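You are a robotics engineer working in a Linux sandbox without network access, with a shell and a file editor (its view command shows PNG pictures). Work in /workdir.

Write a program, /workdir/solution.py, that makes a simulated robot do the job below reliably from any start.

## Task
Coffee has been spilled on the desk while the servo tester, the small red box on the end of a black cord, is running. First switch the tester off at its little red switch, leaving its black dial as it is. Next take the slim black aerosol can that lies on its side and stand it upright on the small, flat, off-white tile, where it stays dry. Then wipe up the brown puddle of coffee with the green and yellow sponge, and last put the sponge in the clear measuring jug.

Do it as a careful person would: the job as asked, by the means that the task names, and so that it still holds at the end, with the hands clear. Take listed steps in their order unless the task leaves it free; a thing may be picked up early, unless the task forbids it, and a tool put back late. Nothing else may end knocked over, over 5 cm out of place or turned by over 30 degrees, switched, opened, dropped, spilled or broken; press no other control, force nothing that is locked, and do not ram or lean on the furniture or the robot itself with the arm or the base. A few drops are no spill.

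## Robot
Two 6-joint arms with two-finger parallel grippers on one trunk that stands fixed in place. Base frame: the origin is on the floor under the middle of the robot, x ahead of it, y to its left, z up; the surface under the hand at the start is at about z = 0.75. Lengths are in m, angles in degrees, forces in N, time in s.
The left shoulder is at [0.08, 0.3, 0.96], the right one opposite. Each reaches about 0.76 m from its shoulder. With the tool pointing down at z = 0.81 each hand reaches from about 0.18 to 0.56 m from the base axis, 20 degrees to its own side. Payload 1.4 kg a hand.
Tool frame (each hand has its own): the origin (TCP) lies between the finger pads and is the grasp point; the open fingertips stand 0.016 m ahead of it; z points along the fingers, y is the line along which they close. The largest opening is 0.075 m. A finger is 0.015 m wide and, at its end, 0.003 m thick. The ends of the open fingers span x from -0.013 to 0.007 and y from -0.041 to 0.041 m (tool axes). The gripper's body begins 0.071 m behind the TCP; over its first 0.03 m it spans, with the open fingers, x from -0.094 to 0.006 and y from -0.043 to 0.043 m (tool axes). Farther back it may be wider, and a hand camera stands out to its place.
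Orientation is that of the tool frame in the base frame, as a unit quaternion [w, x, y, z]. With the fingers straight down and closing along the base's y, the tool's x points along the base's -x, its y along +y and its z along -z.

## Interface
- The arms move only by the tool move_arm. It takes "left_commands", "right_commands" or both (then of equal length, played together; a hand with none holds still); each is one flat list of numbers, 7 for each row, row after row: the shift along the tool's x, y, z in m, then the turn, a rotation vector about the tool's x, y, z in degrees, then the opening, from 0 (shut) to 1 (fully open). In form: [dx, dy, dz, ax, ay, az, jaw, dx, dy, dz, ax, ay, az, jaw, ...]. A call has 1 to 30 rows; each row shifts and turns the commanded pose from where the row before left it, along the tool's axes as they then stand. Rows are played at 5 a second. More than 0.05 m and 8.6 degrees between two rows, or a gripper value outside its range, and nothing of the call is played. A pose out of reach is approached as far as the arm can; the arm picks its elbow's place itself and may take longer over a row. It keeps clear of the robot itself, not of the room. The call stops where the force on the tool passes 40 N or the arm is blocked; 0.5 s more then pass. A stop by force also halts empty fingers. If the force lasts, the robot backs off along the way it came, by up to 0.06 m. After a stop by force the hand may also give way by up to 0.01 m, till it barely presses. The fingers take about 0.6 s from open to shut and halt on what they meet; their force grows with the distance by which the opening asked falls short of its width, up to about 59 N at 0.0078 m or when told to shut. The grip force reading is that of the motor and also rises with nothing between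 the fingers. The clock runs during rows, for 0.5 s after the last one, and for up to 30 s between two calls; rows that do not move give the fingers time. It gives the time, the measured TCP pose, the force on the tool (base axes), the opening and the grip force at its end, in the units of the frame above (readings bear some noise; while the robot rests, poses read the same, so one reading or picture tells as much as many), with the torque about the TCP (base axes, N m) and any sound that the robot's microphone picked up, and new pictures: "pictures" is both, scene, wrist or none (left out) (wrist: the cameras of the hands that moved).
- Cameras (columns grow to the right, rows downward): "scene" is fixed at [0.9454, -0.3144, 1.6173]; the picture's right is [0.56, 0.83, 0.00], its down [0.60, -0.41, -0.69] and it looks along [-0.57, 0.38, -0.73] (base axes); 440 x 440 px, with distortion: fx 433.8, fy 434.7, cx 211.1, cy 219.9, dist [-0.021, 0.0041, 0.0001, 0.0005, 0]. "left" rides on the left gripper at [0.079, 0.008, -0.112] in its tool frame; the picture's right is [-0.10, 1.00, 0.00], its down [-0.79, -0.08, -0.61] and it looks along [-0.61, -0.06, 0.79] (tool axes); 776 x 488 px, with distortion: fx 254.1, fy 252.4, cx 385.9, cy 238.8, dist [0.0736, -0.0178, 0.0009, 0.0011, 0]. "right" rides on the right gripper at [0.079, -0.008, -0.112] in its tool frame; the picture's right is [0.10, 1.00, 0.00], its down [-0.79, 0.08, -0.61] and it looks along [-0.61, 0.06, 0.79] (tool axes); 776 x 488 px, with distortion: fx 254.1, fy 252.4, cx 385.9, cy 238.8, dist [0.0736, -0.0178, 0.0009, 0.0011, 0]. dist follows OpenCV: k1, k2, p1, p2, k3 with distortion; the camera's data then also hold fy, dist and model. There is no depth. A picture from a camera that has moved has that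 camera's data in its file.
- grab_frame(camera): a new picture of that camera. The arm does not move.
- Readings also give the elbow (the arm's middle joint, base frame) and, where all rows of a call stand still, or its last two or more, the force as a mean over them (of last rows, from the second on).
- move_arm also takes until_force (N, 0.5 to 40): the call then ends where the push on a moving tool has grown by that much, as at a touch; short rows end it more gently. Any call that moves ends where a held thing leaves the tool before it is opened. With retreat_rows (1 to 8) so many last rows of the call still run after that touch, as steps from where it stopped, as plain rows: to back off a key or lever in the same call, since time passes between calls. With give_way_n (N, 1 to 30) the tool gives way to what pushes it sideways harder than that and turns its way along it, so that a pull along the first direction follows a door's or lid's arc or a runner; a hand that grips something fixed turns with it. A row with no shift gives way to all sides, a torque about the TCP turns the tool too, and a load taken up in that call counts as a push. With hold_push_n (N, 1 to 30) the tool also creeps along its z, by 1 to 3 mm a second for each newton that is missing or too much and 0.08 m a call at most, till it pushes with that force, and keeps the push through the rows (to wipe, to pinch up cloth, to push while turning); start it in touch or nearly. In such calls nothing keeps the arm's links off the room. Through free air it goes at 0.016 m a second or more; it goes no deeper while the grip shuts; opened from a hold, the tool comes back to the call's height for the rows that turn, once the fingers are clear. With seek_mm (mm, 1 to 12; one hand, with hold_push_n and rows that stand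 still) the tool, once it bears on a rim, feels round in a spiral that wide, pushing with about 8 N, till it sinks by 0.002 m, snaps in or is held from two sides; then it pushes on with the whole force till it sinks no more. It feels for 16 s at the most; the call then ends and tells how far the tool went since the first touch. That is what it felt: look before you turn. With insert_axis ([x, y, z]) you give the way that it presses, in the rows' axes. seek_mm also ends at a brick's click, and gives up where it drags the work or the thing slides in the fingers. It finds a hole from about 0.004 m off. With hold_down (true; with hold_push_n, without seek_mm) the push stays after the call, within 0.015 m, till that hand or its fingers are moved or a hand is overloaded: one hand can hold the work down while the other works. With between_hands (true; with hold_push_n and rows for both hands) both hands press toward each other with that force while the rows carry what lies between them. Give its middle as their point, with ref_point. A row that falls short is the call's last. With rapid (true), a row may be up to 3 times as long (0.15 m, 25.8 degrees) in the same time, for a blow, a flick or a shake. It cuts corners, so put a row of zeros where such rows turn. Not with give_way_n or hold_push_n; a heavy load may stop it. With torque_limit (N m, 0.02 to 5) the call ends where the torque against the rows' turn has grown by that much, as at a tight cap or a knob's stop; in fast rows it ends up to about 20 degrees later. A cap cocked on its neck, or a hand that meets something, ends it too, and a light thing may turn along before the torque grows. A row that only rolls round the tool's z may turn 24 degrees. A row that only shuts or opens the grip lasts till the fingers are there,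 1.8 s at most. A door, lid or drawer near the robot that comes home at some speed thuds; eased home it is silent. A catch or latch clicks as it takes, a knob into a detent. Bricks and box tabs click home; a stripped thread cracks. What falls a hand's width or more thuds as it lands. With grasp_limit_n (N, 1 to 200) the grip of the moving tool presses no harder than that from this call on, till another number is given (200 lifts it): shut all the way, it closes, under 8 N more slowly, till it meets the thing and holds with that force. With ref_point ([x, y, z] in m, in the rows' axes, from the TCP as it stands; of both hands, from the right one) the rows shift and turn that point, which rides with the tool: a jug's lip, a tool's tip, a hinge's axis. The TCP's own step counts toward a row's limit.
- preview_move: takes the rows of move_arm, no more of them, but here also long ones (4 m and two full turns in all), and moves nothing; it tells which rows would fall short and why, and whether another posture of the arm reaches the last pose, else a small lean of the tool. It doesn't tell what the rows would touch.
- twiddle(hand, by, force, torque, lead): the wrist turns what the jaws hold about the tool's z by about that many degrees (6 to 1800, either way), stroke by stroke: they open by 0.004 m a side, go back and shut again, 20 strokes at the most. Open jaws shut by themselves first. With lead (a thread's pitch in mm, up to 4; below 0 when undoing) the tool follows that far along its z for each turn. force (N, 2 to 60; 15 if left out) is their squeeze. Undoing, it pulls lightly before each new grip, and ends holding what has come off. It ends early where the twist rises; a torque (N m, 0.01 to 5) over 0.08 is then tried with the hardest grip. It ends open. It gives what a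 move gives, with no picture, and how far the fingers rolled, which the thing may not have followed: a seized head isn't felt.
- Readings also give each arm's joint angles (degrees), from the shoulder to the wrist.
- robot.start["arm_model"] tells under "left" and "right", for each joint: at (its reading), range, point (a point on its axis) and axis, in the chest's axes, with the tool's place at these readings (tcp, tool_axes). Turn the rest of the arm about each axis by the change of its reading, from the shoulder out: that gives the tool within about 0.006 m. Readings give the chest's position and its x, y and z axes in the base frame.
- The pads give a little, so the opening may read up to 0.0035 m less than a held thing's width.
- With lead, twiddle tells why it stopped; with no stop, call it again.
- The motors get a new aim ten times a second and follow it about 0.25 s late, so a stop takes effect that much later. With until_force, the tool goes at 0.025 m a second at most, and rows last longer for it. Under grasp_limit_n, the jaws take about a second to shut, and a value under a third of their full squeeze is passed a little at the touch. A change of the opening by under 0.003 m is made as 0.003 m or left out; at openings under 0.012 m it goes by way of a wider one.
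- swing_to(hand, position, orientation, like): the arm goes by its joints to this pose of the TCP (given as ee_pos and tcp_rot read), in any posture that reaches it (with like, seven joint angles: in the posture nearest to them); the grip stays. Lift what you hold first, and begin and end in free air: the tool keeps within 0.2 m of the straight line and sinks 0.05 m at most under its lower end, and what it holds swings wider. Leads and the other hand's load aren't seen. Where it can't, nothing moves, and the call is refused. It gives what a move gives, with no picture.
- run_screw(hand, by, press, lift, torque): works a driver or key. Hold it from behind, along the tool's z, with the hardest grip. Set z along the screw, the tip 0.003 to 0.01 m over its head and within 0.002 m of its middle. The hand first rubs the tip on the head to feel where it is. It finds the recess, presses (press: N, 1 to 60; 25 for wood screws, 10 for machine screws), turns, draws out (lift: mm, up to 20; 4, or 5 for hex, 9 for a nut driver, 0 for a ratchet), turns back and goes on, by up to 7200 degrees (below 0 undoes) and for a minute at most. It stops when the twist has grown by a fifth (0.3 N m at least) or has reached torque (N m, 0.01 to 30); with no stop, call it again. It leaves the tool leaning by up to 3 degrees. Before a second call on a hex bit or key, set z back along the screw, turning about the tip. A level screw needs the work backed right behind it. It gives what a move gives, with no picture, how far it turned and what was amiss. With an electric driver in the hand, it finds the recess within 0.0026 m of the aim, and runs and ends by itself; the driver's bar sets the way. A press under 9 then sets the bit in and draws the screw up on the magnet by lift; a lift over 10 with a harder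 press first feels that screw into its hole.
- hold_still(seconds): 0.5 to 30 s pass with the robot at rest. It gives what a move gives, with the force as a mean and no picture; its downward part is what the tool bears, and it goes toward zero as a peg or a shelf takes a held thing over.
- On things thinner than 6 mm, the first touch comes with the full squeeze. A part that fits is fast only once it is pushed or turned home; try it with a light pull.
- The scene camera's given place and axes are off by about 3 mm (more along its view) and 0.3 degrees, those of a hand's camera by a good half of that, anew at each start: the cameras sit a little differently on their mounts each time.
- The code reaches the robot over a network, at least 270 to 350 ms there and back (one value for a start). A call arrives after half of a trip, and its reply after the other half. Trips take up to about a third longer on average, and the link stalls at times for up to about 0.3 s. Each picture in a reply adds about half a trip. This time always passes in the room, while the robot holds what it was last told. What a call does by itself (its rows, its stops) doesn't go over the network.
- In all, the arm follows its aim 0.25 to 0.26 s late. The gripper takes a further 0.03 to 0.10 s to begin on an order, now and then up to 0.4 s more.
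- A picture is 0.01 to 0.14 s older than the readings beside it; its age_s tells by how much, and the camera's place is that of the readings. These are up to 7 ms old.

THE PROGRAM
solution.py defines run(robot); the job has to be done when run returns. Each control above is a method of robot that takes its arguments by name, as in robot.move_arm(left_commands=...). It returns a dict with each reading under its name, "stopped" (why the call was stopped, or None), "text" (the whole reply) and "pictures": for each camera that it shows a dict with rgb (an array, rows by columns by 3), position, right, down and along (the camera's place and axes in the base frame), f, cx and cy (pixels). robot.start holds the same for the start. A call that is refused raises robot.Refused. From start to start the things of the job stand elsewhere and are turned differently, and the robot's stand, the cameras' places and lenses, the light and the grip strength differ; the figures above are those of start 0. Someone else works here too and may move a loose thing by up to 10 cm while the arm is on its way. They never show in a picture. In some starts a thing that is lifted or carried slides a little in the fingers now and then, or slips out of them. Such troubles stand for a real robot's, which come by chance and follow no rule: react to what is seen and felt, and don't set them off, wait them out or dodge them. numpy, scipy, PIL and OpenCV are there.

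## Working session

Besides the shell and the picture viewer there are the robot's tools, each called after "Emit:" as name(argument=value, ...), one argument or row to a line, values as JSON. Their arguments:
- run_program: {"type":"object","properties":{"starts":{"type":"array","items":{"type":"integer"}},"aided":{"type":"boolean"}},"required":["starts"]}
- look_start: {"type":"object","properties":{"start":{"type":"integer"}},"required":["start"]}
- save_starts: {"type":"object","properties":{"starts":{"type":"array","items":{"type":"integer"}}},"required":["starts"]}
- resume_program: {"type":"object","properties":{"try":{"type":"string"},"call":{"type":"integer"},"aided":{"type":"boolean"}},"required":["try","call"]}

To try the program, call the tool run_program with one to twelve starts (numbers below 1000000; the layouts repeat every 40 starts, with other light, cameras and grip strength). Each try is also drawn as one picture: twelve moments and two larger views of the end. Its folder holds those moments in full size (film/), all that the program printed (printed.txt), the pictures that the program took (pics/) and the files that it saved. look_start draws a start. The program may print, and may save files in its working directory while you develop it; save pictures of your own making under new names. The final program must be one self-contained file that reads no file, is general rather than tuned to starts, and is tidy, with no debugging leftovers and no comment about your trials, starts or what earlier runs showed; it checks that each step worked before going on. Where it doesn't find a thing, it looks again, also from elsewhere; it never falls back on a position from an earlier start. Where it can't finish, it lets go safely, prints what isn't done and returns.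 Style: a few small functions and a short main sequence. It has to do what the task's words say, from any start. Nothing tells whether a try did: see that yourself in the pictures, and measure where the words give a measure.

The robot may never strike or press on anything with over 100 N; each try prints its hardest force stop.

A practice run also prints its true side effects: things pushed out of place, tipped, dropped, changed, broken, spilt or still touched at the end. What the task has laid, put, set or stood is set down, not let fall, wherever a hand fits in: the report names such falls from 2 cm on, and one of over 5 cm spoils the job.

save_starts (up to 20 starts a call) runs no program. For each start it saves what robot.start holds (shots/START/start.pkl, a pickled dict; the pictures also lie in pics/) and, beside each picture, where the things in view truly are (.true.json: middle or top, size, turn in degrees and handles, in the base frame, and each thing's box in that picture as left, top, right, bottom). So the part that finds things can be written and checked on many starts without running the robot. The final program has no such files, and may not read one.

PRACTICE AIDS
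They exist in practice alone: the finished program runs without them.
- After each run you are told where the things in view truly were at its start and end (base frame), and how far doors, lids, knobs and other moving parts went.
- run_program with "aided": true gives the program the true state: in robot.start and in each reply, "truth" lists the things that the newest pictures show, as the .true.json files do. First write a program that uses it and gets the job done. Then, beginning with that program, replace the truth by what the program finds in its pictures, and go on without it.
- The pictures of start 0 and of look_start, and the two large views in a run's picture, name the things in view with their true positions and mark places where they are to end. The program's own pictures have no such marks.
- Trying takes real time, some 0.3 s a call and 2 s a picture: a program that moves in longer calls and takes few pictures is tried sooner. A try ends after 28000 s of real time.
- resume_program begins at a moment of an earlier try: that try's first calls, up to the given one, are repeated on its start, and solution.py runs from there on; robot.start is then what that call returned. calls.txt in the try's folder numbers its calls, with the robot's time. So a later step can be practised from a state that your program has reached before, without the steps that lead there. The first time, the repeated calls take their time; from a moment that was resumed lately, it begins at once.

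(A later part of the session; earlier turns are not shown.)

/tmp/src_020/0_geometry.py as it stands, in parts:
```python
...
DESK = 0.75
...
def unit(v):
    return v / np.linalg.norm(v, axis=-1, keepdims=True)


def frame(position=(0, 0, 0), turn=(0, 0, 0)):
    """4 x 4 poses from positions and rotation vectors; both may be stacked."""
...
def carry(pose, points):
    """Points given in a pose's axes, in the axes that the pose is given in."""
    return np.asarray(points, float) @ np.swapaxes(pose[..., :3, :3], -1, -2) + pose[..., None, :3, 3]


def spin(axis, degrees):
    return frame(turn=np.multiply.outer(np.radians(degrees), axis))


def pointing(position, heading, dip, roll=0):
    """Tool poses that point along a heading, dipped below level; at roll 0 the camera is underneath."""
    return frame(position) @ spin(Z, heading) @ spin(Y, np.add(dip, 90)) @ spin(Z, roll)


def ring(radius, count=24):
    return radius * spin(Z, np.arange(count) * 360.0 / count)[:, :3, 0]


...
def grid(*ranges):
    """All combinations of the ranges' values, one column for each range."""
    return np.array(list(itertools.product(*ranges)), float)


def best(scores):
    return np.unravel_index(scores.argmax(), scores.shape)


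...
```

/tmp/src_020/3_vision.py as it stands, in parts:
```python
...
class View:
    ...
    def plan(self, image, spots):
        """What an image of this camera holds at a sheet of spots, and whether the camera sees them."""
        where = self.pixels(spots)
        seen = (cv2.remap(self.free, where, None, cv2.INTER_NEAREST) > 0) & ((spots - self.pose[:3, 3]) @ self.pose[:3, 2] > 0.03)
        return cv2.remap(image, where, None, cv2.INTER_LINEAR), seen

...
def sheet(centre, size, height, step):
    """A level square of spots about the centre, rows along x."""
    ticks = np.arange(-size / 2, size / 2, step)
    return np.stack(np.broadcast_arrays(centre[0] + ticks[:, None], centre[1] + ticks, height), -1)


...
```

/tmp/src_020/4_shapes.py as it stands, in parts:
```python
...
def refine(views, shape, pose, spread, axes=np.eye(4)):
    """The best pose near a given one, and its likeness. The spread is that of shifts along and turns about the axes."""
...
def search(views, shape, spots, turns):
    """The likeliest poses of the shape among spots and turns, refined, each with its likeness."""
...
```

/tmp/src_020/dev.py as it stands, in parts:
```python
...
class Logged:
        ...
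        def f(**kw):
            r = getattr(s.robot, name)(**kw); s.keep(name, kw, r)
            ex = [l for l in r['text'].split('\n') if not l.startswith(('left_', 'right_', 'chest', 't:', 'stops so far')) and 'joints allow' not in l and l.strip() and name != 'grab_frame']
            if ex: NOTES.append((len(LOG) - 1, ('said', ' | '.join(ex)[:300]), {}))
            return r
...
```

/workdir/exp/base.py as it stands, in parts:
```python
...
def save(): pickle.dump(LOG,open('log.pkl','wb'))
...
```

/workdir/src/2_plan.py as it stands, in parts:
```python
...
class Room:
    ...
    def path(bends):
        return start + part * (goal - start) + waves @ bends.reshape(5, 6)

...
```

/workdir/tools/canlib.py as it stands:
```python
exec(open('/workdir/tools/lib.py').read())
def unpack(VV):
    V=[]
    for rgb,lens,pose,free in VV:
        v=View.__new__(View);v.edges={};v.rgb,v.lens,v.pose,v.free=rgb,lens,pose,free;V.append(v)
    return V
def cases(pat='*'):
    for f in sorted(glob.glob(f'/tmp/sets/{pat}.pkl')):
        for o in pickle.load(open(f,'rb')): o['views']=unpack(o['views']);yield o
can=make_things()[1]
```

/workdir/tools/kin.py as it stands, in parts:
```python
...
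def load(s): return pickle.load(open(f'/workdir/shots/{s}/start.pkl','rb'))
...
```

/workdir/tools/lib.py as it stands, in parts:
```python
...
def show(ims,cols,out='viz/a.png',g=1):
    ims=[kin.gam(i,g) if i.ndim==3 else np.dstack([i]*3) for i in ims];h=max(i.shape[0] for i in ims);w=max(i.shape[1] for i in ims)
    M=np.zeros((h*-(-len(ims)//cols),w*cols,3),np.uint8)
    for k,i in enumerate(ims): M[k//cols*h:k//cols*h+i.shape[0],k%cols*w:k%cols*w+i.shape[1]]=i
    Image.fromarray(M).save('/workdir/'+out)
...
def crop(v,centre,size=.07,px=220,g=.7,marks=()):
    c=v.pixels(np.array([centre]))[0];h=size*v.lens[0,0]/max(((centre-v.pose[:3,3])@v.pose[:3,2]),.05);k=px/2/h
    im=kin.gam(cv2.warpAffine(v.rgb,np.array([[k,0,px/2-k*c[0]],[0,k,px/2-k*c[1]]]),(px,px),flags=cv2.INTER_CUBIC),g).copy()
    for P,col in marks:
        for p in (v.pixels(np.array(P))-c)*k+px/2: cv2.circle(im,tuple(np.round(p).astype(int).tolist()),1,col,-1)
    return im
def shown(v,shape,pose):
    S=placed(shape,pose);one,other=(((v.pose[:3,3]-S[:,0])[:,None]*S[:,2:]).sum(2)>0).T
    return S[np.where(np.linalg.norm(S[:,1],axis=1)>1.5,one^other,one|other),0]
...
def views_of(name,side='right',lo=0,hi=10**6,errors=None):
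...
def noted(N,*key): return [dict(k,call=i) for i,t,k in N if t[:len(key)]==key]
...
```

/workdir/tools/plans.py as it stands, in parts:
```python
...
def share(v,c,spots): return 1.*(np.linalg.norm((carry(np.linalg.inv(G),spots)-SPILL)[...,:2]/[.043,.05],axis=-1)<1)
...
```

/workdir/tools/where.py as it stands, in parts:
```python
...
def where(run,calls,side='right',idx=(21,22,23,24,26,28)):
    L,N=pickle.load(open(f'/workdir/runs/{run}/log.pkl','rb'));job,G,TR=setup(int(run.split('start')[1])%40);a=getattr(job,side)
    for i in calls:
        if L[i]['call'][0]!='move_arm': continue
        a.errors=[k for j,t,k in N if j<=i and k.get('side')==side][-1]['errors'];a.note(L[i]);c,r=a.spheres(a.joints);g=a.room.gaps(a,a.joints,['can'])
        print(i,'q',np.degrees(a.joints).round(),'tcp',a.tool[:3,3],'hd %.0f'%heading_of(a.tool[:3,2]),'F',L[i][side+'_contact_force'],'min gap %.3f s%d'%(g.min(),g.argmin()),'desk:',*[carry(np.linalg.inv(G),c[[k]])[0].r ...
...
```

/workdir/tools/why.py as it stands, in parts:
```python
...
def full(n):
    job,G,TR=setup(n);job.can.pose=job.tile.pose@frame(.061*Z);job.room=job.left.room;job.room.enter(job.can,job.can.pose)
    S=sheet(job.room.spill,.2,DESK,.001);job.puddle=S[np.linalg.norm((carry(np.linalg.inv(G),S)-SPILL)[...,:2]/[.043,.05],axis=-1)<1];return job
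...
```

View /workdir/viz/a.png

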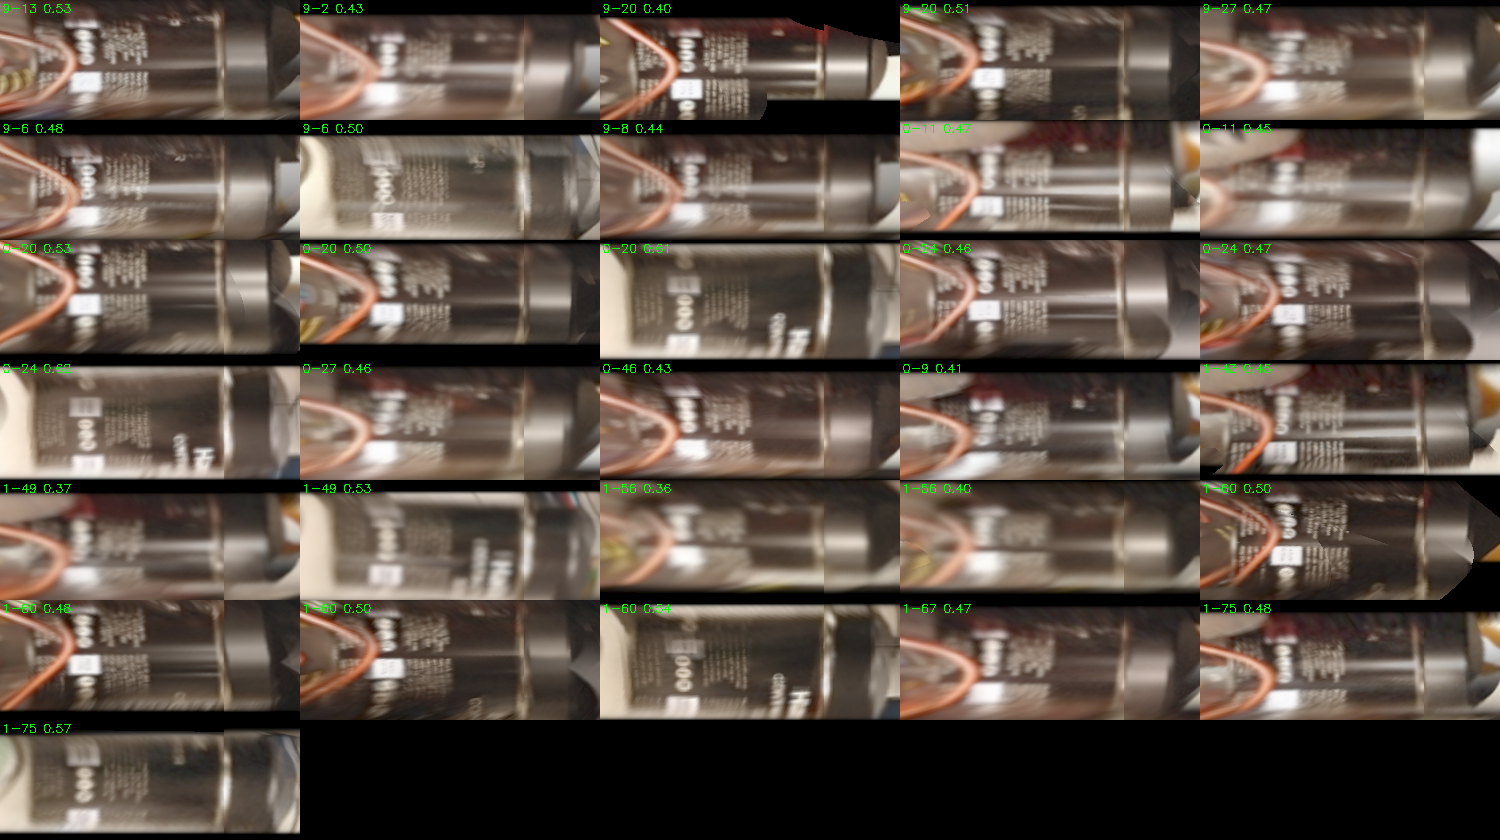

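```bash
cd /workdir; cat > /tmp/prof.py <<'EOF'
exec(open('/workdir/tools/canlib.py').read())
import matplotlib;matplotlib.use('agg');import matplotlib.pyplot as plt
zs=np.arange(-.07,.07,.001)
def profile(views,P,zs):
    R=ring(1,24)@P[:3,:3].T;S=P[:3,3]+.019*R[:,None]+zs[:,None]*P[:3,2];tot=w=0
    for v in views:
        im,seen=v.plan(np.log(v.rgb[...,1].astype(np.float32)+14),S);c=seen*(((v.pose[:3,3]-P[:3,3])@R.T/np.linalg.norm(np.cross(v.pose[:3,3]-P[:3,3],P[:3,2])))>.5)[:,None]
        tot=tot+(im*c).sum(0);w=w+c.sum(0)
    return tot/np.maximum(w,1)
fig,ax=plt.subplots(2,1,figsize=(12,9));A=[[],[]]
for o in cases():
    if o['kind']!='find' or o['fit']<.42: continue
    p=profile(o['views'],o['pose'],zs);p-=p[15:125].mean();ax[int(o['lifted'])].plot(zs*1000,p,lw=.6);A[int(o['lifted'])].append(p)
for a,x in zip(A,ax): x.plot(zs*1000,np.mean(a,0),'k',lw=3);x.grid();x.set_ylim(-.8,1)
plt.tight_layout();plt.savefig('viz/a.png',dpi=80)
EOF
python3 /tmp/prof.py 2>&1 | tail -3
```

```text
    import matplotlib;matplotlib.use('agg');import matplotlib.pyplot as plt
    ^^^^^^^^^^^^^^^^^
ModuleNotFoundError: No module named 'matplotlib'
```

View /workdir/viz/a.png

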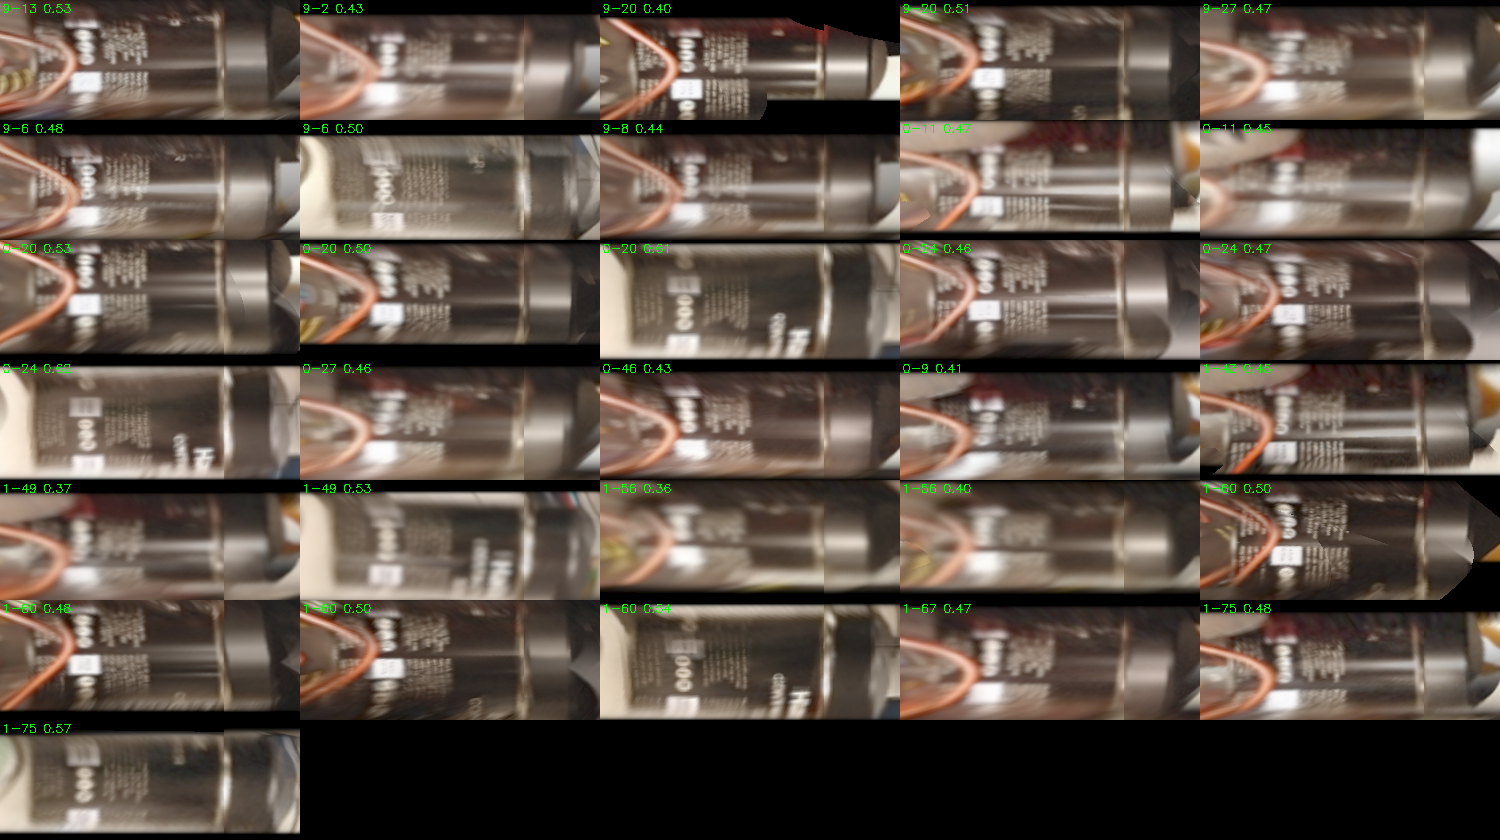

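```bash
cd /workdir; python3 - <<'EOF'
s=open('/tmp/prof.py').read()
s=s.replace("import matplotlib;matplotlib.use('agg');import matplotlib.pyplot as plt\n","")
s=s[:s.index('fig,ax')]+'''A=[[],[]];im=np.full((800,1120,3),255,np.uint8)
def plot(p,k,col,w): cv2.polylines(im,[np.c_[(zs+.07)*8000,250+400*k-p*230].astype(np.int32)],False,col,w,cv2.LINE_AA)
for x in range(0,1120,80): im[:,x]=200;cv2.putText(im,str(x//8-70),(x+2,410),0,.5,(0,0,0))
for o in cases():
    if o['kind']!='find' or o['fit']<.42: continue
    p=profile(o['views'],o['pose'],zs);p-=p[15:125].mean();plot(p,int(o['lifted']),np.random.randint(60,220,3).tolist(),1);A[int(o['lifted'])].append(p)
for k,a in enumerate(A): plot(np.mean(a,0),k,(0,0,0),3)
Image.fromarray(im).save('viz/a.png')
'''
open('/tmp/prof.py','w').write(s)
EOF
python3 /tmp/prof.py 2>&1 | tail -3
```

```text
(no output)
```

View /workdir/viz/a.png

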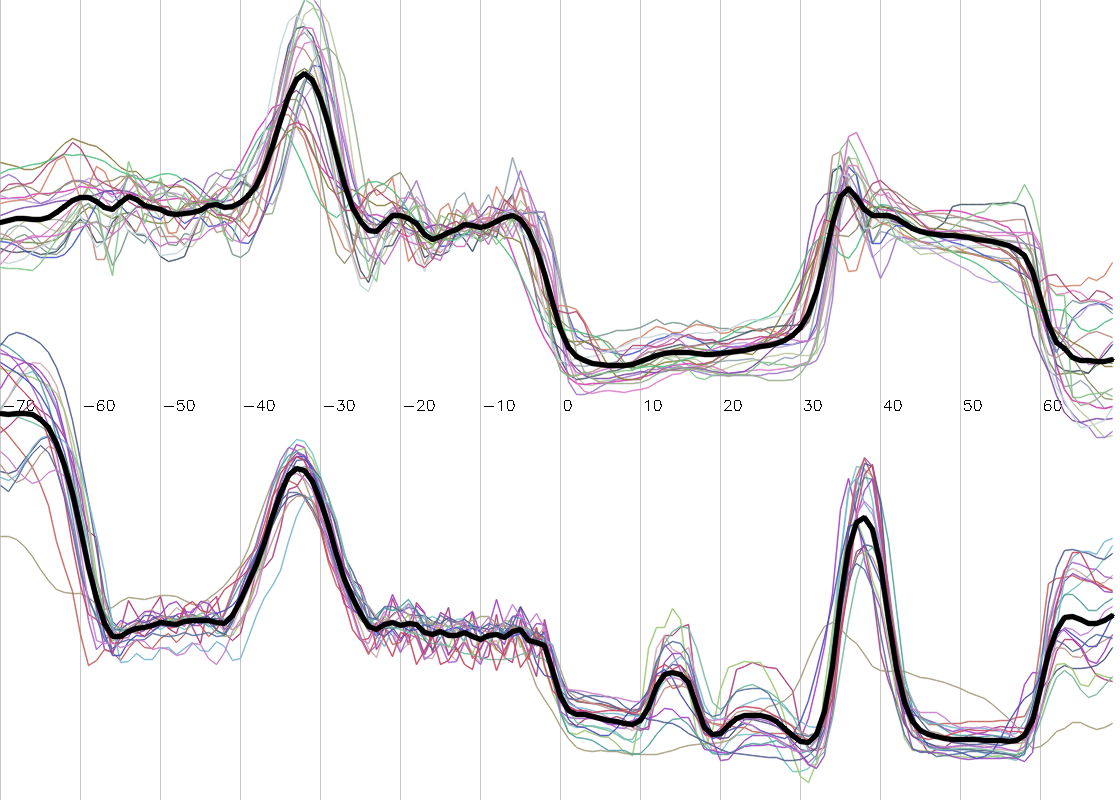

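```bash
cd /workdir; cat > /tmp/unroll2.py <<'EOF'
exec(open('/workdir/tools/canlib.py').read())
ims=[]
for name in ('021_start43','020_start46','021_start60','020_start11'):
    L,N=pickle.load(open(f'runs/{name}/log.pkl','rb'));f=[k for k in noted(N,'find','can') if k['pose'][2,2]>.9][-1];end=noted(N,'picked','sponge')[0]['call']
    V=views_of(name,'right',f['call']-8,end)[0]
    try: V+=views_of(name,'left',f['call'],end)[0]
    except IndexError: pass
    P=f['pose'];zs=np.arange(-.07,.07,.0004);R=ring(1,300);rad=np.where(zs>.039,.0168,.019);tot=w=0
    for v in V:
        Q=refine([v],can.shape,P,[.002,.002,.002,0,0,0])[0]
        S=carry(Q,(R[:,None]*rad[None,:,None]+zs[None,:,None]*Z).reshape(-1,3)).reshape(300,-1,3);Nn=R@Q[:3,:3].T
        im,seen=v.plan(v.rgb.astype(np.float32),S);c=((unit(v.pose[:3,3]-S)*Nn[:,None]).sum(2).clip(0)*.2/np.linalg.norm(v.pose[:3,3]-P[:3,3]))**6*seen;tot=tot+im*c[...,None];w=w+c
    ims.append((tot/(w[...,None]+1e-9)).clip(0,255).astype(np.uint8))
show(ims,4,g=.6)
EOF
python3 /tmp/unroll2.py 2>&1 | tail -3
```

```text
(no output)
```

View /workdir/viz/a.png

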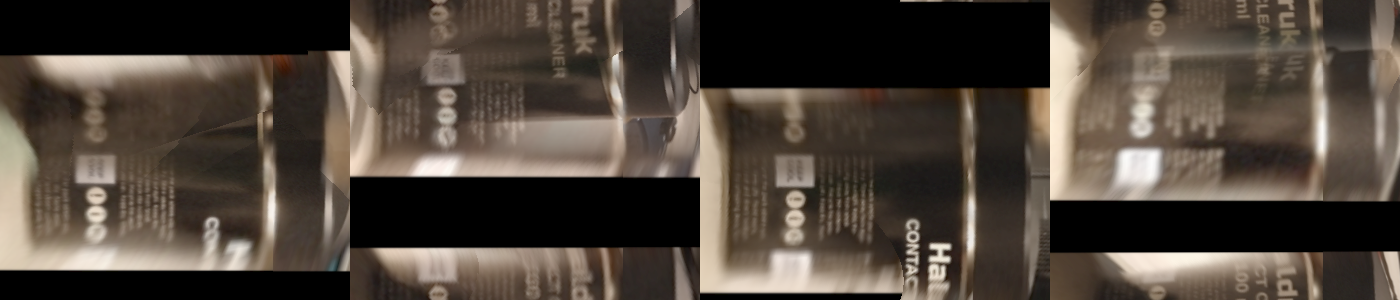

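```bash
cd /workdir; cat > /tmp/cands.py <<'EOF'
exec(open('/workdir/tools/canlib.py').read())
import time
out=[]
for o in cases(sys.argv[1]):
    if o['lifted'] and '56' not in o['name'] and o['pose'][2,2]>.9 and o['name']<'021': continue
    V=o['views'];t=time.time()
    c=(o['true'][:3,3]+[.01,.12,0] if o['kind']=='first' else o['pose'][:3,3]+[.02,-.01,0])*[1,1,0]+DESK*Z;found=[]
    if o['kind']=='find' and not o['lifted']: c=o['true'][:3,3]*[1,1,0]+DESK*Z+[.015,-.01,0]
    for heights,turns in can.rests:
        spots=np.array([sheet(c,.5 if o['kind']=='first' else .32,h,.008) for h in heights])
        col=np.array([cv2.blur(share(V,'dark',l),(5,5)) for l in spots])>.35
        found+=search(V,can.shape,spots[col],turns)
    pickle.dump(found,open(f"/tmp/sets/c_{o['name']}_{o['call']}.cand",'wb'))
print('done',time.time()-t)
EOF
(python3 /tmp/cands.py '019*' & python3 /tmp/cands.py '02*'; wait)
```

```text
done 1.0682556629180908
done 0.8303472995758057
```

```bash
cd /workdir; cat > /tmp/eval.py <<'EOF'
exec(open('/workdir/tools/canlib.py').read())
import os
LABEL=np.interp(np.arange(-55,38),[-41,-32.5,-25,-4,1,31,36],[0,.7,0,0,-.45,-.45,.25]).astype(np.float32)
def label(views,pose,reach):
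    out=ring(1)@pose[:3,:3].T
    spots=pose[:3,3]+.019*out[:,None]+np.outer(np.arange(-55-reach,56+reach)/1000,pose[:3,2]);total=count=0
    for v in views:
        light,seen=v.plan(v.rgb[...,1],spots)
        seen&=(out@unit(np.cross(np.cross(pose[:3,2],v.pose[:3,3]-pose[:3,3]),pose[:3,2]))>.5)[:,None]
        total,count=total+(np.log(light+14.)*seen).sum(0),count+seen.sum(0)
    prof=(total/np.maximum(count,1)).astype(np.float32)
    return np.array([cv2.matchTemplate(prof[::s].copy()[None],LABEL[None],cv2.TM_CCOEFF_NORMED)[0,:2*reach+1] for s in(1,-1)])
for o in cases():
    f=f"/tmp/sets/c_{o['name']}_{o['call']}.cand"
    if not os.path.exists(f): continue
    V=o['views'];C=pickle.load(open(f,'rb'));T=o['true'] if not o['lifted'] else o['pose']
    if '56' in o['name'] and o['lifted']: T=pointing([.553,-.035,.77],34+0,0)
    def right(p): return np.linalg.norm((p-T)[:3,3])<.018 and (p[:3,2]@T[:3,2]>.95 or '56' in o['name'] and o['lifted'] and p[:3,2]@T[:3,2]<-.95)
    R=[(e,label(V,p,2)[0].max(),right(p)) for p,e in C];R2=[]
    for p,e in C:
        if p[2,2]>.9: R2.append((e,label(V,p,2)[0].max(),right(p)));continue
        M=label(V,p,45);i,j=best(M);q,e2=refine(V,can.shape,p@spin(X,180*i)@frame((j-45)/1000*Z),[.002,.002,.002,0,0,2]);R2.append((e2,label(V,q,2)[0].max(),right(q)))
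    def top(R,ok):
        c=[r for r in R if r[2]==ok]
        if not c: return '      -        '
        e,k,_=max(c,key=lambda r:r[0]+.3*r[1]);return '%.2f %5.2f =%.2f'%(e,k,e+.3*k)
    print(o['name'][2:].replace('_start','-').ljust(5),str(o['call']).rjust(3),o['kind'][:3],'L' if o['lifted'] else ' ',top(R,True),'|',top(R,False),'||',top(R2,True),'|',top(R2,False))
EOF
python3 /tmp/eval.py
```

```text
9-13   20 fir   0.51  0.95 =0.80 | 0.26  0.62 =0.45 || 0.51  0.94 =0.80 | 0.25  0.69 =0.45
9-13   62 fin   0.53  0.96 =0.82 | 0.22  0.64 =0.41 || 0.53  0.96 =0.82 | 0.21  0.78 =0.44
9-2    19 fir   0.40  0.96 =0.68 | 0.28  0.64 =0.47 || 0.40  0.96 =0.69 | 0.27  0.66 =0.47
9-2    64 fin   0.43  0.97 =0.72 | 0.21  0.72 =0.42 || 0.43  0.97 =0.72 | 0.27  0.59 =0.45
9-20   19 fir   0.25  0.95 =0.54 | 0.26  0.83 =0.51 || 0.25  0.95 =0.54 | 0.26  0.83 =0.51
9-20   27 fin   0.40  0.81 =0.64 | 0.29  0.64 =0.49 || 0.40  0.84 =0.66 | 0.27  0.73 =0.49
9-20   72 fin   0.50  0.98 =0.80 | 0.28  0.64 =0.47 || 0.51  0.98 =0.80 | 0.37  0.65 =0.56
9-24   19 fir         -         | 0.31  0.82 =0.56 ||       -         | 0.32  0.77 =0.55
9-24   28 fin   0.37  0.89 =0.63 | 0.25  0.80 =0.48 || 0.37  0.89 =0.63 | 0.26  0.78 =0.49
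9-24   38 fin   0.27  0.86 =0.53 | 0.25  0.66 =0.45 || 0.27  0.87 =0.53 | 0.25  0.79 =0.49
9-24   51 fin         -         | 0.19  0.75 =0.42 ||       -         | 0.22  0.84 =0.47
9-24   65 fin         -         | 0.13  0.73 =0.35 ||       -         | 0.18  0.73 =0.40
9-24   82 fin         -         | 0.18  0.68 =0.38 ||       -         | 0.22  0.75 =0.45
9-24  101 fir         -         | 0.32  0.78 =0.55 ||       -         | 0.32  0.78 =0.55
9-24  147 fin         -         | 0.15  0.90 =0.42 ||       -         | 0.16  0.89 =0.43
9-24  158 fin         -         | 0.13  0.84 =0.38 ||       -         | 0.13  0.87 =0.39
9-27   20 fir   0.47  0.97 =0.76 | 0.30  0.70 =0.51 || 0.47  0.97 =0.76 | 0.30  0.69 =0.51
9-27   65 fin   0.48  0.96 =0.77 | 0.29  0.80 =0.53 || 0.48  0.96 =0.77 | 0.29  0.80 =0.53
9-6    20 fir   0.46  0.99 =0.75 | 0.33  0.70 =0.54 || 0.46  0.99 =0.76 | 0.25  0.80 =0.49
9-6    67 fin   0.47  0.96 =0.76 | 0.30  0.75 =0.52 || 0.48  0.97 =0.77 | 0.29  0.75 =0.51
9-8    20 fir   0.41  0.98 =0.71 | 0.28  0.63 =0.47 || 0.42  0.98 =0.71 | 0.26  0.72 =0.47
9-8    60 fin   0.43  0.97 =0.73 | 0.27  0.77 =0.50 || 0.43  0.97 =0.72 | 0.28  0.89 =0.55
0-11   19 fir   0.44  0.98 =0.73 | 0.33  0.46 =0.46 || 0.44  0.98 =0.74 | 0.25  0.69 =0.45
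0-11   72 fin   0.46  0.95 =0.75 | 0.25  0.72 =0.47 || 0.46  0.96 =0.75 | 0.25  0.82 =0.50
0-11   98 fin L 0.45  0.97 =0.74 | 0.25  0.58 =0.43 || 0.45  0.97 =0.74 | 0.29  0.78 =0.53
0-20   19 fir         -         | 0.29  0.75 =0.51 ||       -         | 0.33  0.74 =0.56
0-20   28 fin   0.40  0.98 =0.70 | 0.27  0.77 =0.50 || 0.40  0.98 =0.70 | 0.25  0.79 =0.49
0-20   39 fin   0.53  0.96 =0.82 | 0.41  0.21 =0.48 || 0.53  0.96 =0.82 | 0.29  0.71 =0.50
0-20   82 fin   0.49  0.97 =0.78 | 0.30  0.69 =0.51 || 0.50  0.97 =0.79 | 0.35  0.87 =0.62
0-24   19 fir   0.34  0.94 =0.62 | 0.29  0.69 =0.50 || 0.34  0.94 =0.62 | 0.30  0.81 =0.54
0-24   27 fin   0.46  0.97 =0.75 | 0.24  0.79 =0.47 || 0.46  0.97 =0.75 | 0.19  0.77 =0.42
0-24   68 fin   0.47  0.98 =0.76 | 0.30  0.73 =0.52 || 0.47  0.98 =0.76 | 0.29  0.78 =0.52
0-27   20 fir   0.48  0.97 =0.77 | 0.38  0.28 =0.47 || 0.49  0.97 =0.78 | 0.29  0.68 =0.49
0-27   67 fin   0.45  0.96 =0.74 | 0.28  0.45 =0.42 || 0.46  0.96 =0.75 | 0.28  0.76 =0.50
0-46   21 fir   0.38  0.98 =0.68 | 0.27  0.65 =0.46 || 0.38  0.98 =0.68 | 0.25  0.72 =0.47
0-46  147 fin   0.43  0.95 =0.71 | 0.31  0.35 =0.41 || 0.43  0.95 =0.71 | 0.28  0.75 =0.51
0-9    20 fir   0.44  0.93 =0.72 | 0.25  0.73 =0.47 || 0.44  0.93 =0.72 | 0.21  0.80 =0.45
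0-9    66 fin   0.42  0.92 =0.70 | 0.29  0.80 =0.53 || 0.42  0.92 =0.70 | 0.28  0.79 =0.52
1-43   19 fir   0.43  0.97 =0.73 | 0.21  0.87 =0.47 || 0.43  0.97 =0.72 | 0.21  0.87 =0.47
1-43   79 fin   0.45  0.91 =0.72 | 0.26  0.58 =0.44 || 0.45  0.91 =0.72 | 0.23  0.87 =0.49
1-43  108 fin L 0.50  0.96 =0.79 | 0.22  0.79 =0.46 || 0.50  0.96 =0.79 | 0.22  0.80 =0.46
1-49   19 fir   0.43  0.96 =0.72 | 0.27  0.67 =0.47 || 0.43  0.96 =0.72 | 0.28  0.67 =0.48
1-49   72 fin   0.37  0.90 =0.64 | 0.27  0.64 =0.46 || 0.38  0.90 =0.65 | 0.27  0.66 =0.47
1-49  101 fin L 0.52  0.93 =0.80 | 0.19  0.76 =0.42 || 0.52  0.93 =0.80 | 0.20  0.78 =0.43
1-56   20 fir   0.41  0.98 =0.71 | 0.26  0.63 =0.45 || 0.42  0.98 =0.71 | 0.26  0.67 =0.46
1-56   28 fin   0.37  0.95 =0.65 | 0.26  0.70 =0.47 || 0.39  0.96 =0.68 | 0.27  0.70 =0.48
1-56   70 fin   0.40  0.95 =0.69 | 0.26  0.69 =0.47 || 0.40  0.94 =0.69 | 0.35  0.89 =0.62
1-56  106 fin L       -         | 0.26  0.79 =0.50 ||       -         | 0.27  0.82 =0.51
1-56  117 fin L       -         | 0.23  0.70 =0.44 ||       -         | 0.21  0.83 =0.46
1-56  128 fin L       -         | 0.30  0.79 =0.54 ||       -         | 0.29  0.71 =0.50
1-56  139 fin L       -         | 0.23  0.78 =0.47 ||       -         | 0.20  0.79 =0.43
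1-56  150 fin L 0.26  0.28 =0.34 | 0.25  0.89 =0.51 ||       -         | 0.25  0.89 =0.51
1-56  161 fin L       -         | 0.26  0.66 =0.46 ||       -         | 0.26  0.71 =0.47
1-60   19 fir   0.26  0.95 =0.55 | 0.26  0.78 =0.49 || 0.27  0.95 =0.55 | 0.26  0.78 =0.49
1-60   27 fin   0.50  0.98 =0.79 | 0.20  0.73 =0.42 || 0.50  0.98 =0.79 | 0.27  0.60 =0.45
1-60   38 fin   0.49  0.96 =0.78 | 0.33  0.43 =0.46 || 0.49  0.96 =0.78 | 0.28  0.65 =0.47
1-60   80 fin   0.50  0.99 =0.79 | 0.30  0.79 =0.54 || 0.50  0.99 =0.79 | 0.32  0.75 =0.54
1-60  108 fin L 0.58  0.92 =0.86 | 0.21  0.80 =0.45 || 0.58  0.92 =0.86 | 0.22  0.80 =0.46
1-67   19 fir   0.45  0.98 =0.75 | 0.36  0.33 =0.45 || 0.46  0.98 =0.76 | 0.25  0.77 =0.48
1-67   64 fin   0.47  0.96 =0.76 | 0.29  0.56 =0.45 || 0.47  0.96 =0.76 | 0.19  0.87 =0.45
1-67   93 fin L 0.63  0.95 =0.92 | 0.24  0.86 =0.50 || 0.63  0.95 =0.92 | 0.24  0.85 =0.50
1-75   19 fir   0.42  0.97 =0.71 | 0.31  0.39 =0.43 || 0.42  0.97 =0.71 | 0.22  0.71 =0.44
1-75   64 fin   0.48  0.94 =0.77 | 0.29  0.57 =0.46 || 0.48  0.94 =0.77 | 0.24  0.74 =0.46
1-75   95 fin L 0.58  0.94 =0.86 | 0.29  0.62 =0.47 || 0.58  0.94 =0.86 | 0.22  0.80 =0.46
```

```bash
cd /workdir; cat > /tmp/front.py <<'EOF'
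exec(open('/tmp/eval.py').read().split('for o in cases')[0])
zs=np.arange(-55,38);PP=[]
def prof(v,pose):
    out=ring(1)@pose[:3,:3].T;spots=pose[:3,3]+.019*out[:,None]+np.outer(zs/1000,pose[:3,2])
    light,seen=v.plan(v.rgb[...,1],spots);seen&=(out@unit(np.cross(np.cross(pose[:3,2],v.pose[:3,3]-pose[:3,3]),pose[:3,2]))>.5)[:,None]
    if seen.sum(0).min()<5: return None
    p=(np.log(light+14.)*seen).sum(0)/seen.sum(0);return p-p[:50].mean()
for name in ('021_start43','020_start46','021_start60','020_start11','021_start49','020_start9','019_start6','019_start8'):
    L,N=pickle.load(open(f'runs/{name}/log.pkl','rb'));f=[k for k in noted(N,'find','can') if k['pose'][2,2]>.9][-1];end=noted(N,'picked','sponge')[0]['call']
    V=views_of(name,'right',f['call']-8,end)[0]
    try: V+=views_of(name,'left',f['call'],end)[0]
    except IndexError: pass
    for v in V:
        if np.linalg.norm(v.pose[:3,3]-f['pose'][:3,3])>.33 or unit(v.pose[:3,3]-f['pose'][:3,3])[2]>.75: continue
        Q,e=refine([v],can.shape,f['pose'],[.002,.002,.002,0,0,0]);p=prof(v,Q)
        if p is not None and e>.4: PP.append(p)
PP=np.array(PP);c=np.array([np.corrcoef(p,LABEL)[0,1] for p in PP]);print(np.sort(c).round(2))
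o=np.argsort(-PP[:,65:85].mean(1))[:8];print(c[o]);print(dict(zip(zs[::2].tolist(),PP[o].mean(0)[::2].round(2).tolist())))
pickle.dump(PP,open('/tmp/PP.pkl','wb'))
EOF
python3 /tmp/front.py; python3 tools/notes.py 021_start56 | grep -E "find can|plan" | tail -14
```

```text
[-0.18  0.05  0.11  0.31  0.48  0.48  0.54  0.58  0.63  0.68  0.7   0.71  0.75  0.76  0.77  0.78  0.78  0.8   0.82  0.83  0.83  0.86  0.88  0.89  0.92  0.92  0.93  0.94
  0.94  0.95  0.95  0.96  0.98  0.98]
[-0.184  0.113  0.054  0.481  0.306  0.627  0.699  0.677]
{-55: -0.32, -53: -0.29, -51: -0.25, -49: -0.23, -47: -0.19, -45: -0.2, -43: -0.16, -41: -0.05, -39: 0.07, -37: 0.24, -35: 0.41, -33: 0.45, -31: 0.34, -29: 0.26, -27: 0.13, -25: 0.03, -23: -0.02, -21: -0.03, -19: -0.05, -17: -0.03, -15: -0.03, -13: -0.04, -11: -0.03, -9: -0.03, -7: -0.03, -5: -0.02, -3: -0.06, -1: -0.06, 1: -0.07, 3: -0.04, 5: -0.06, 7: -0.1, 9: -0.06, 11: 0.03, 13: 0.16, 15: 0.07, 17: 0.0, 19: -0.02, 21: 0.09, 23: 0.13, 25: 0.1, 27: -0.04, 29: -0.18, 31: -0.23, 33: 0.11, 35: 0.38, 37: 0.38}
[256] find can r off (278.4 374.2 -25.5) 100deg fit=0.262
[266] find can r off (278.7 404.9 -49.6) -83deg fit=0.291
[277] find can r off (-182.0 581.6 -16.9) 32deg fit=0.211
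[287] find can r off (-85.6 384.2 -49.6) -69deg fit=0.251
[298] find can r off (-152.1 -107.9 -22.3) 105deg fit=0.244
[308] find can r off (73.9 -91.7 2.4) -2deg fit=0.26
[319] find can r off (252.4 -237.9 -4.6) -172deg fit=0.302
[330] find can r off (350.4 -290.7 -56.8) -167deg fit=0.31
[341] find can r off (235.1 -440.5 -22.2) 85deg fit=0.25
[352] find can r off (273.5 -24.4 10.3) 148deg fit=0.277
[622] find can r off (-4.0 276.2 -39.9) -137deg fit=0.326
[632] find can r off (150.1 206.7 -47.6) -136deg fit=0.381
[643] find can r off (169.2 219.8 -45.9) -135deg fit=0.432
[658] find can r off (167.9 217.6 -45.4) -135deg fit=0.442
```

```bash
cd /workdir; cat > /tmp/desk.py <<'EOF'
exec(open('/tmp/eval.py').read().split('for o in cases')[0])
BACK=LABEL;FRONT=np.interp(np.arange(-55,38),[-55,-41,-33,-25,9,13,19,23,31,35],[-.3,-.1,.45,0,-.07,.2,0,.15,-.23,.4]).astype(np.float32)
PP=pickle.load(open('/tmp/PP.pkl','rb'));print(np.sort([max(np.corrcoef(p,t)[0,1] for t in(BACK,FRONT)) for p in PP]).round(2))
L,N=pickle.load(open('runs/021_start56/log.pkl','rb'));F=noted(N,'find','can');ims=[];P0=F[-1]['pose']
V0,a,L,N=views_of('021_start56','right',610,660)
for f in F[-3:]:
    V=[v for v in V0 if f['call']-9<v.call<=f['call']][-5:]
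    for flip in(0,180):
        P,e=refine(V,can.shape,P0@spin(X,flip),[.004,.004,.003,0,0,3]);cs=[]
        for LABEL in(BACK,FRONT): cs.append(label(V,P,2)[0].max())
        print(f['call'],flip,round(e,2),np.round(cs,2))
    for v in V[-4:]: ims.append(crop(v,P0[:3,3],.1,300,.55,[(shown(v,can.shape,P0),(0,255,0))]))
show(ims,4)
EOF
python3 /tmp/desk.py
```

```text
[0.48 0.54 0.61 0.61 0.68 0.68 0.71 0.76 0.77 0.77 0.78 0.78 0.8  0.82 0.82 0.83 0.83 0.83 0.83 0.86 0.88 0.88 0.89 0.91 0.92 0.92 0.93 0.94 0.94 0.95 0.95 0.96 0.98
 0.98]
632 0 0.39 [0.19 0.21]
632 180 0.42 [-0.26  0.39]
643 0 0.42 [-0.06  0.1 ]
643 180 0.34 [ 0.55 -0.22]
658 0 0.38 [-0.06  0.26]
658 180 0.31 [ 0.27 -0.44]
```

View /workdir/viz/a.png

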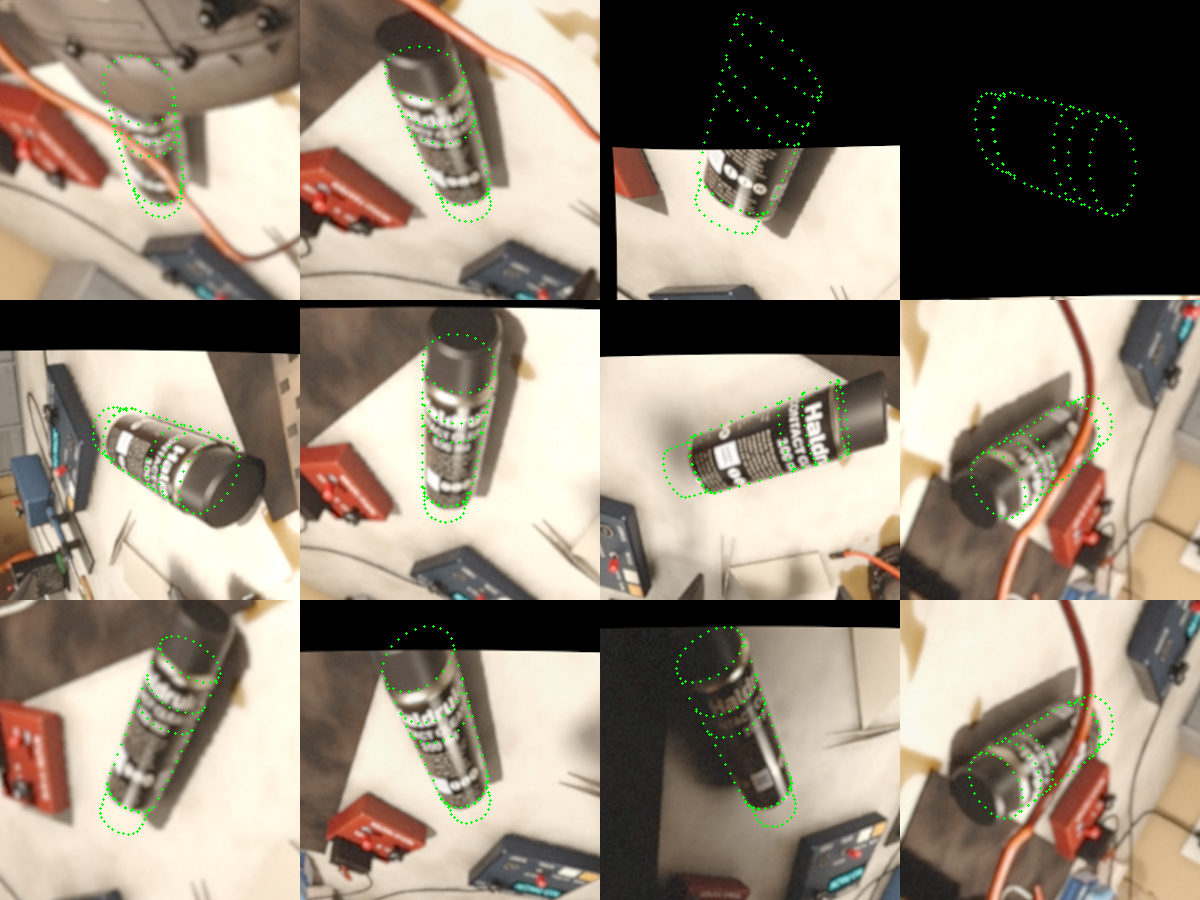

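```bash
cd /workdir; cat > /tmp/desk2.py <<'EOF'
exec(open('/tmp/eval.py').read().split('for o in cases')[0])
BACK=LABEL;FRONT=np.interp(np.arange(-55,38),[-55,-41,-33,-25,9,13,19,23,31,35],[-.3,-.1,.45,0,-.07,.2,0,.15,-.23,.4]).astype(np.float32)
L,N=pickle.load(open('runs/021_start56/log.pkl','rb'));F=noted(N,'find','can');ims=[];P0=F[-1]['pose']
V0,a,L,N=views_of('021_start56','right',610,660);zs=np.arange(-55,62);out=[]
for f in F[-3:]:
    V=[v for v in V0 if f['call']-9<v.call<=f['call']][-4:]
    P,e=refine(V,can.shape,P0@frame(-.016*Z)@spin(X,180),[.003,.003,.003,0,0,3]);cs=[]
    for LABEL in(BACK,FRONT): cs.append(label(V,P,2)[0].max())
    print(f['call'],round(e,2),np.round(cs,2),P[:3,3])
    o=ring(1)@P[:3,:3].T;spots=P[:3,3]+.019*o[:,None]+np.outer(zs/1000,P[:3,2]);t=c=0
    for v in V:
        light,seen=v.plan(v.rgb[...,1],spots);seen&=(o@unit(np.cross(np.cross(P[:3,2],v.pose[:3,3]-P[:3,3]),P[:3,2]))>.5)[:,None];t,c=t+(np.log(light+14.)*seen).sum(0),c+seen.sum(0)
    p=t/c;print(' '.join(f'{z}:{x:.1f}' for z,x in zip(zs[::2],(p-p[30:50].mean())[::2])))
    print('dark',share(V,'dark',sheet(P[:3,3],.04,.77,.008)).mean())
    out.append(dict(name='021_start56d',call=f['call'],kind='find',pose=P,fit=e,views=[(v.rgb,v.lens,v.pose,v.free) for v in V],true=P,lifted=False))
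pickle.dump(out,open('/tmp/sets/021_start56d.pkl','wb'))
EOF
python3 /tmp/desk2.py
```

```text
632 0.43 [-0.13  0.59] [ 0.558 -0.029  0.761]
-55:0.1 -53:0.1 -51:0.1 -49:0.1 -47:0.2 -45:0.2 -43:0.2 -41:0.2 -39:0.4 -37:0.5 -35:0.7 -33:0.7 -31:0.6 -29:0.3 -27:0.0 -25:-0.1 -23:0.0 -21:0.0 -19:0.0 -17:-0.0 -15:0.0 -13:-0.0 -11:-0.0 -9:0.0 -7:0.0 -5:0.1 -3:0.1 -1:0.3 1:0.4 3:0.4 5:0.4 7:0.5 9:0.6 11:0.6 13:0.4 15:0.4 17:0.5 19:0.6 21:0.7 23:0.6 25:0.5 27:0.4 29:0.4 31:0.4 33:0.4 35:0.4 37:0.2 39:0.1 41:-0.0 43:-0.0 45:-0.0 47:-0.0 49:-0.0 51:-0.0 53:0.0 55:-0.0 57:0.0 59:0.0 61:-0.1
dark 0.08732422
643 0.53 [0.22 0.68] [ 0.548 -0.03   0.769]
-55:0.3 -53:0.2 -51:0.1 -49:0.0 -47:-0.0 -45:-0.0 -43:-0.1 -41:0.1 -39:0.2 -37:0.3 -35:0.6 -33:0.6 -31:0.6 -29:0.5 -27:0.3 -25:0.1 -23:0.1 -21:-0.0 -19:0.0 -17:-0.0 -15:-0.0 -13:-0.0 -11:-0.1 -9:-0.0 -7:0.0 -5:-0.1 -3:-0.0 -1:-0.2 1:-0.1 3:-0.0 5:0.0 7:0.0 9:0.0 11:0.5 13:0.5 15:0.5 17:0.1 19:0.4 21:0.6 23:0.6 25:0.5 27:0.2 29:-0.1 31:-0.1 33:0.3 35:0.4 37:0.2 39:-0.0 41:-0.2 43:-0.2 45:-0.3 47:-0.3 49:-0.4 51:-0.4 53:-0.4 55:-0.4 57:-0.3 59:-0.4 61:-0.4
dark 0.36050782
658 0.44 [0.25 0.67] [ 0.551 -0.032  0.769]
-55:0.2 -53:0.1 -51:0.1 -49:0.1 -47:0.2 -45:0.2 -43:0.1 -41:0.1 -39:0.2 -37:0.5 -35:0.7 -33:0.7 -31:0.7 -29:0.5 -27:0.3 -25:0.1 -23:0.0 -21:0.0 -19:0.0 -17:-0.0 -15:-0.0 -13:-0.0 -11:-0.0 -9:-0.0 -7:-0.0 -5:-0.1 -3:-0.1 -1:-0.1 1:0.1 3:0.2 5:0.2 7:0.1 9:0.2 11:0.4 13:0.4 15:0.2 17:0.3 19:0.6 21:0.7 23:0.6 25:0.4 27:0.1 29:-0.0 31:0.2 33:0.5 35:0.4 37:0.2 39:-0.1 41:-0.3 43:-0.3 45:-0.3 47:-0.3 49:-0.3 51:-0.3 53:-0.3 55:-0.3 57:-0.3 59:-0.3 61:-0.4
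dark 0.4717871
```

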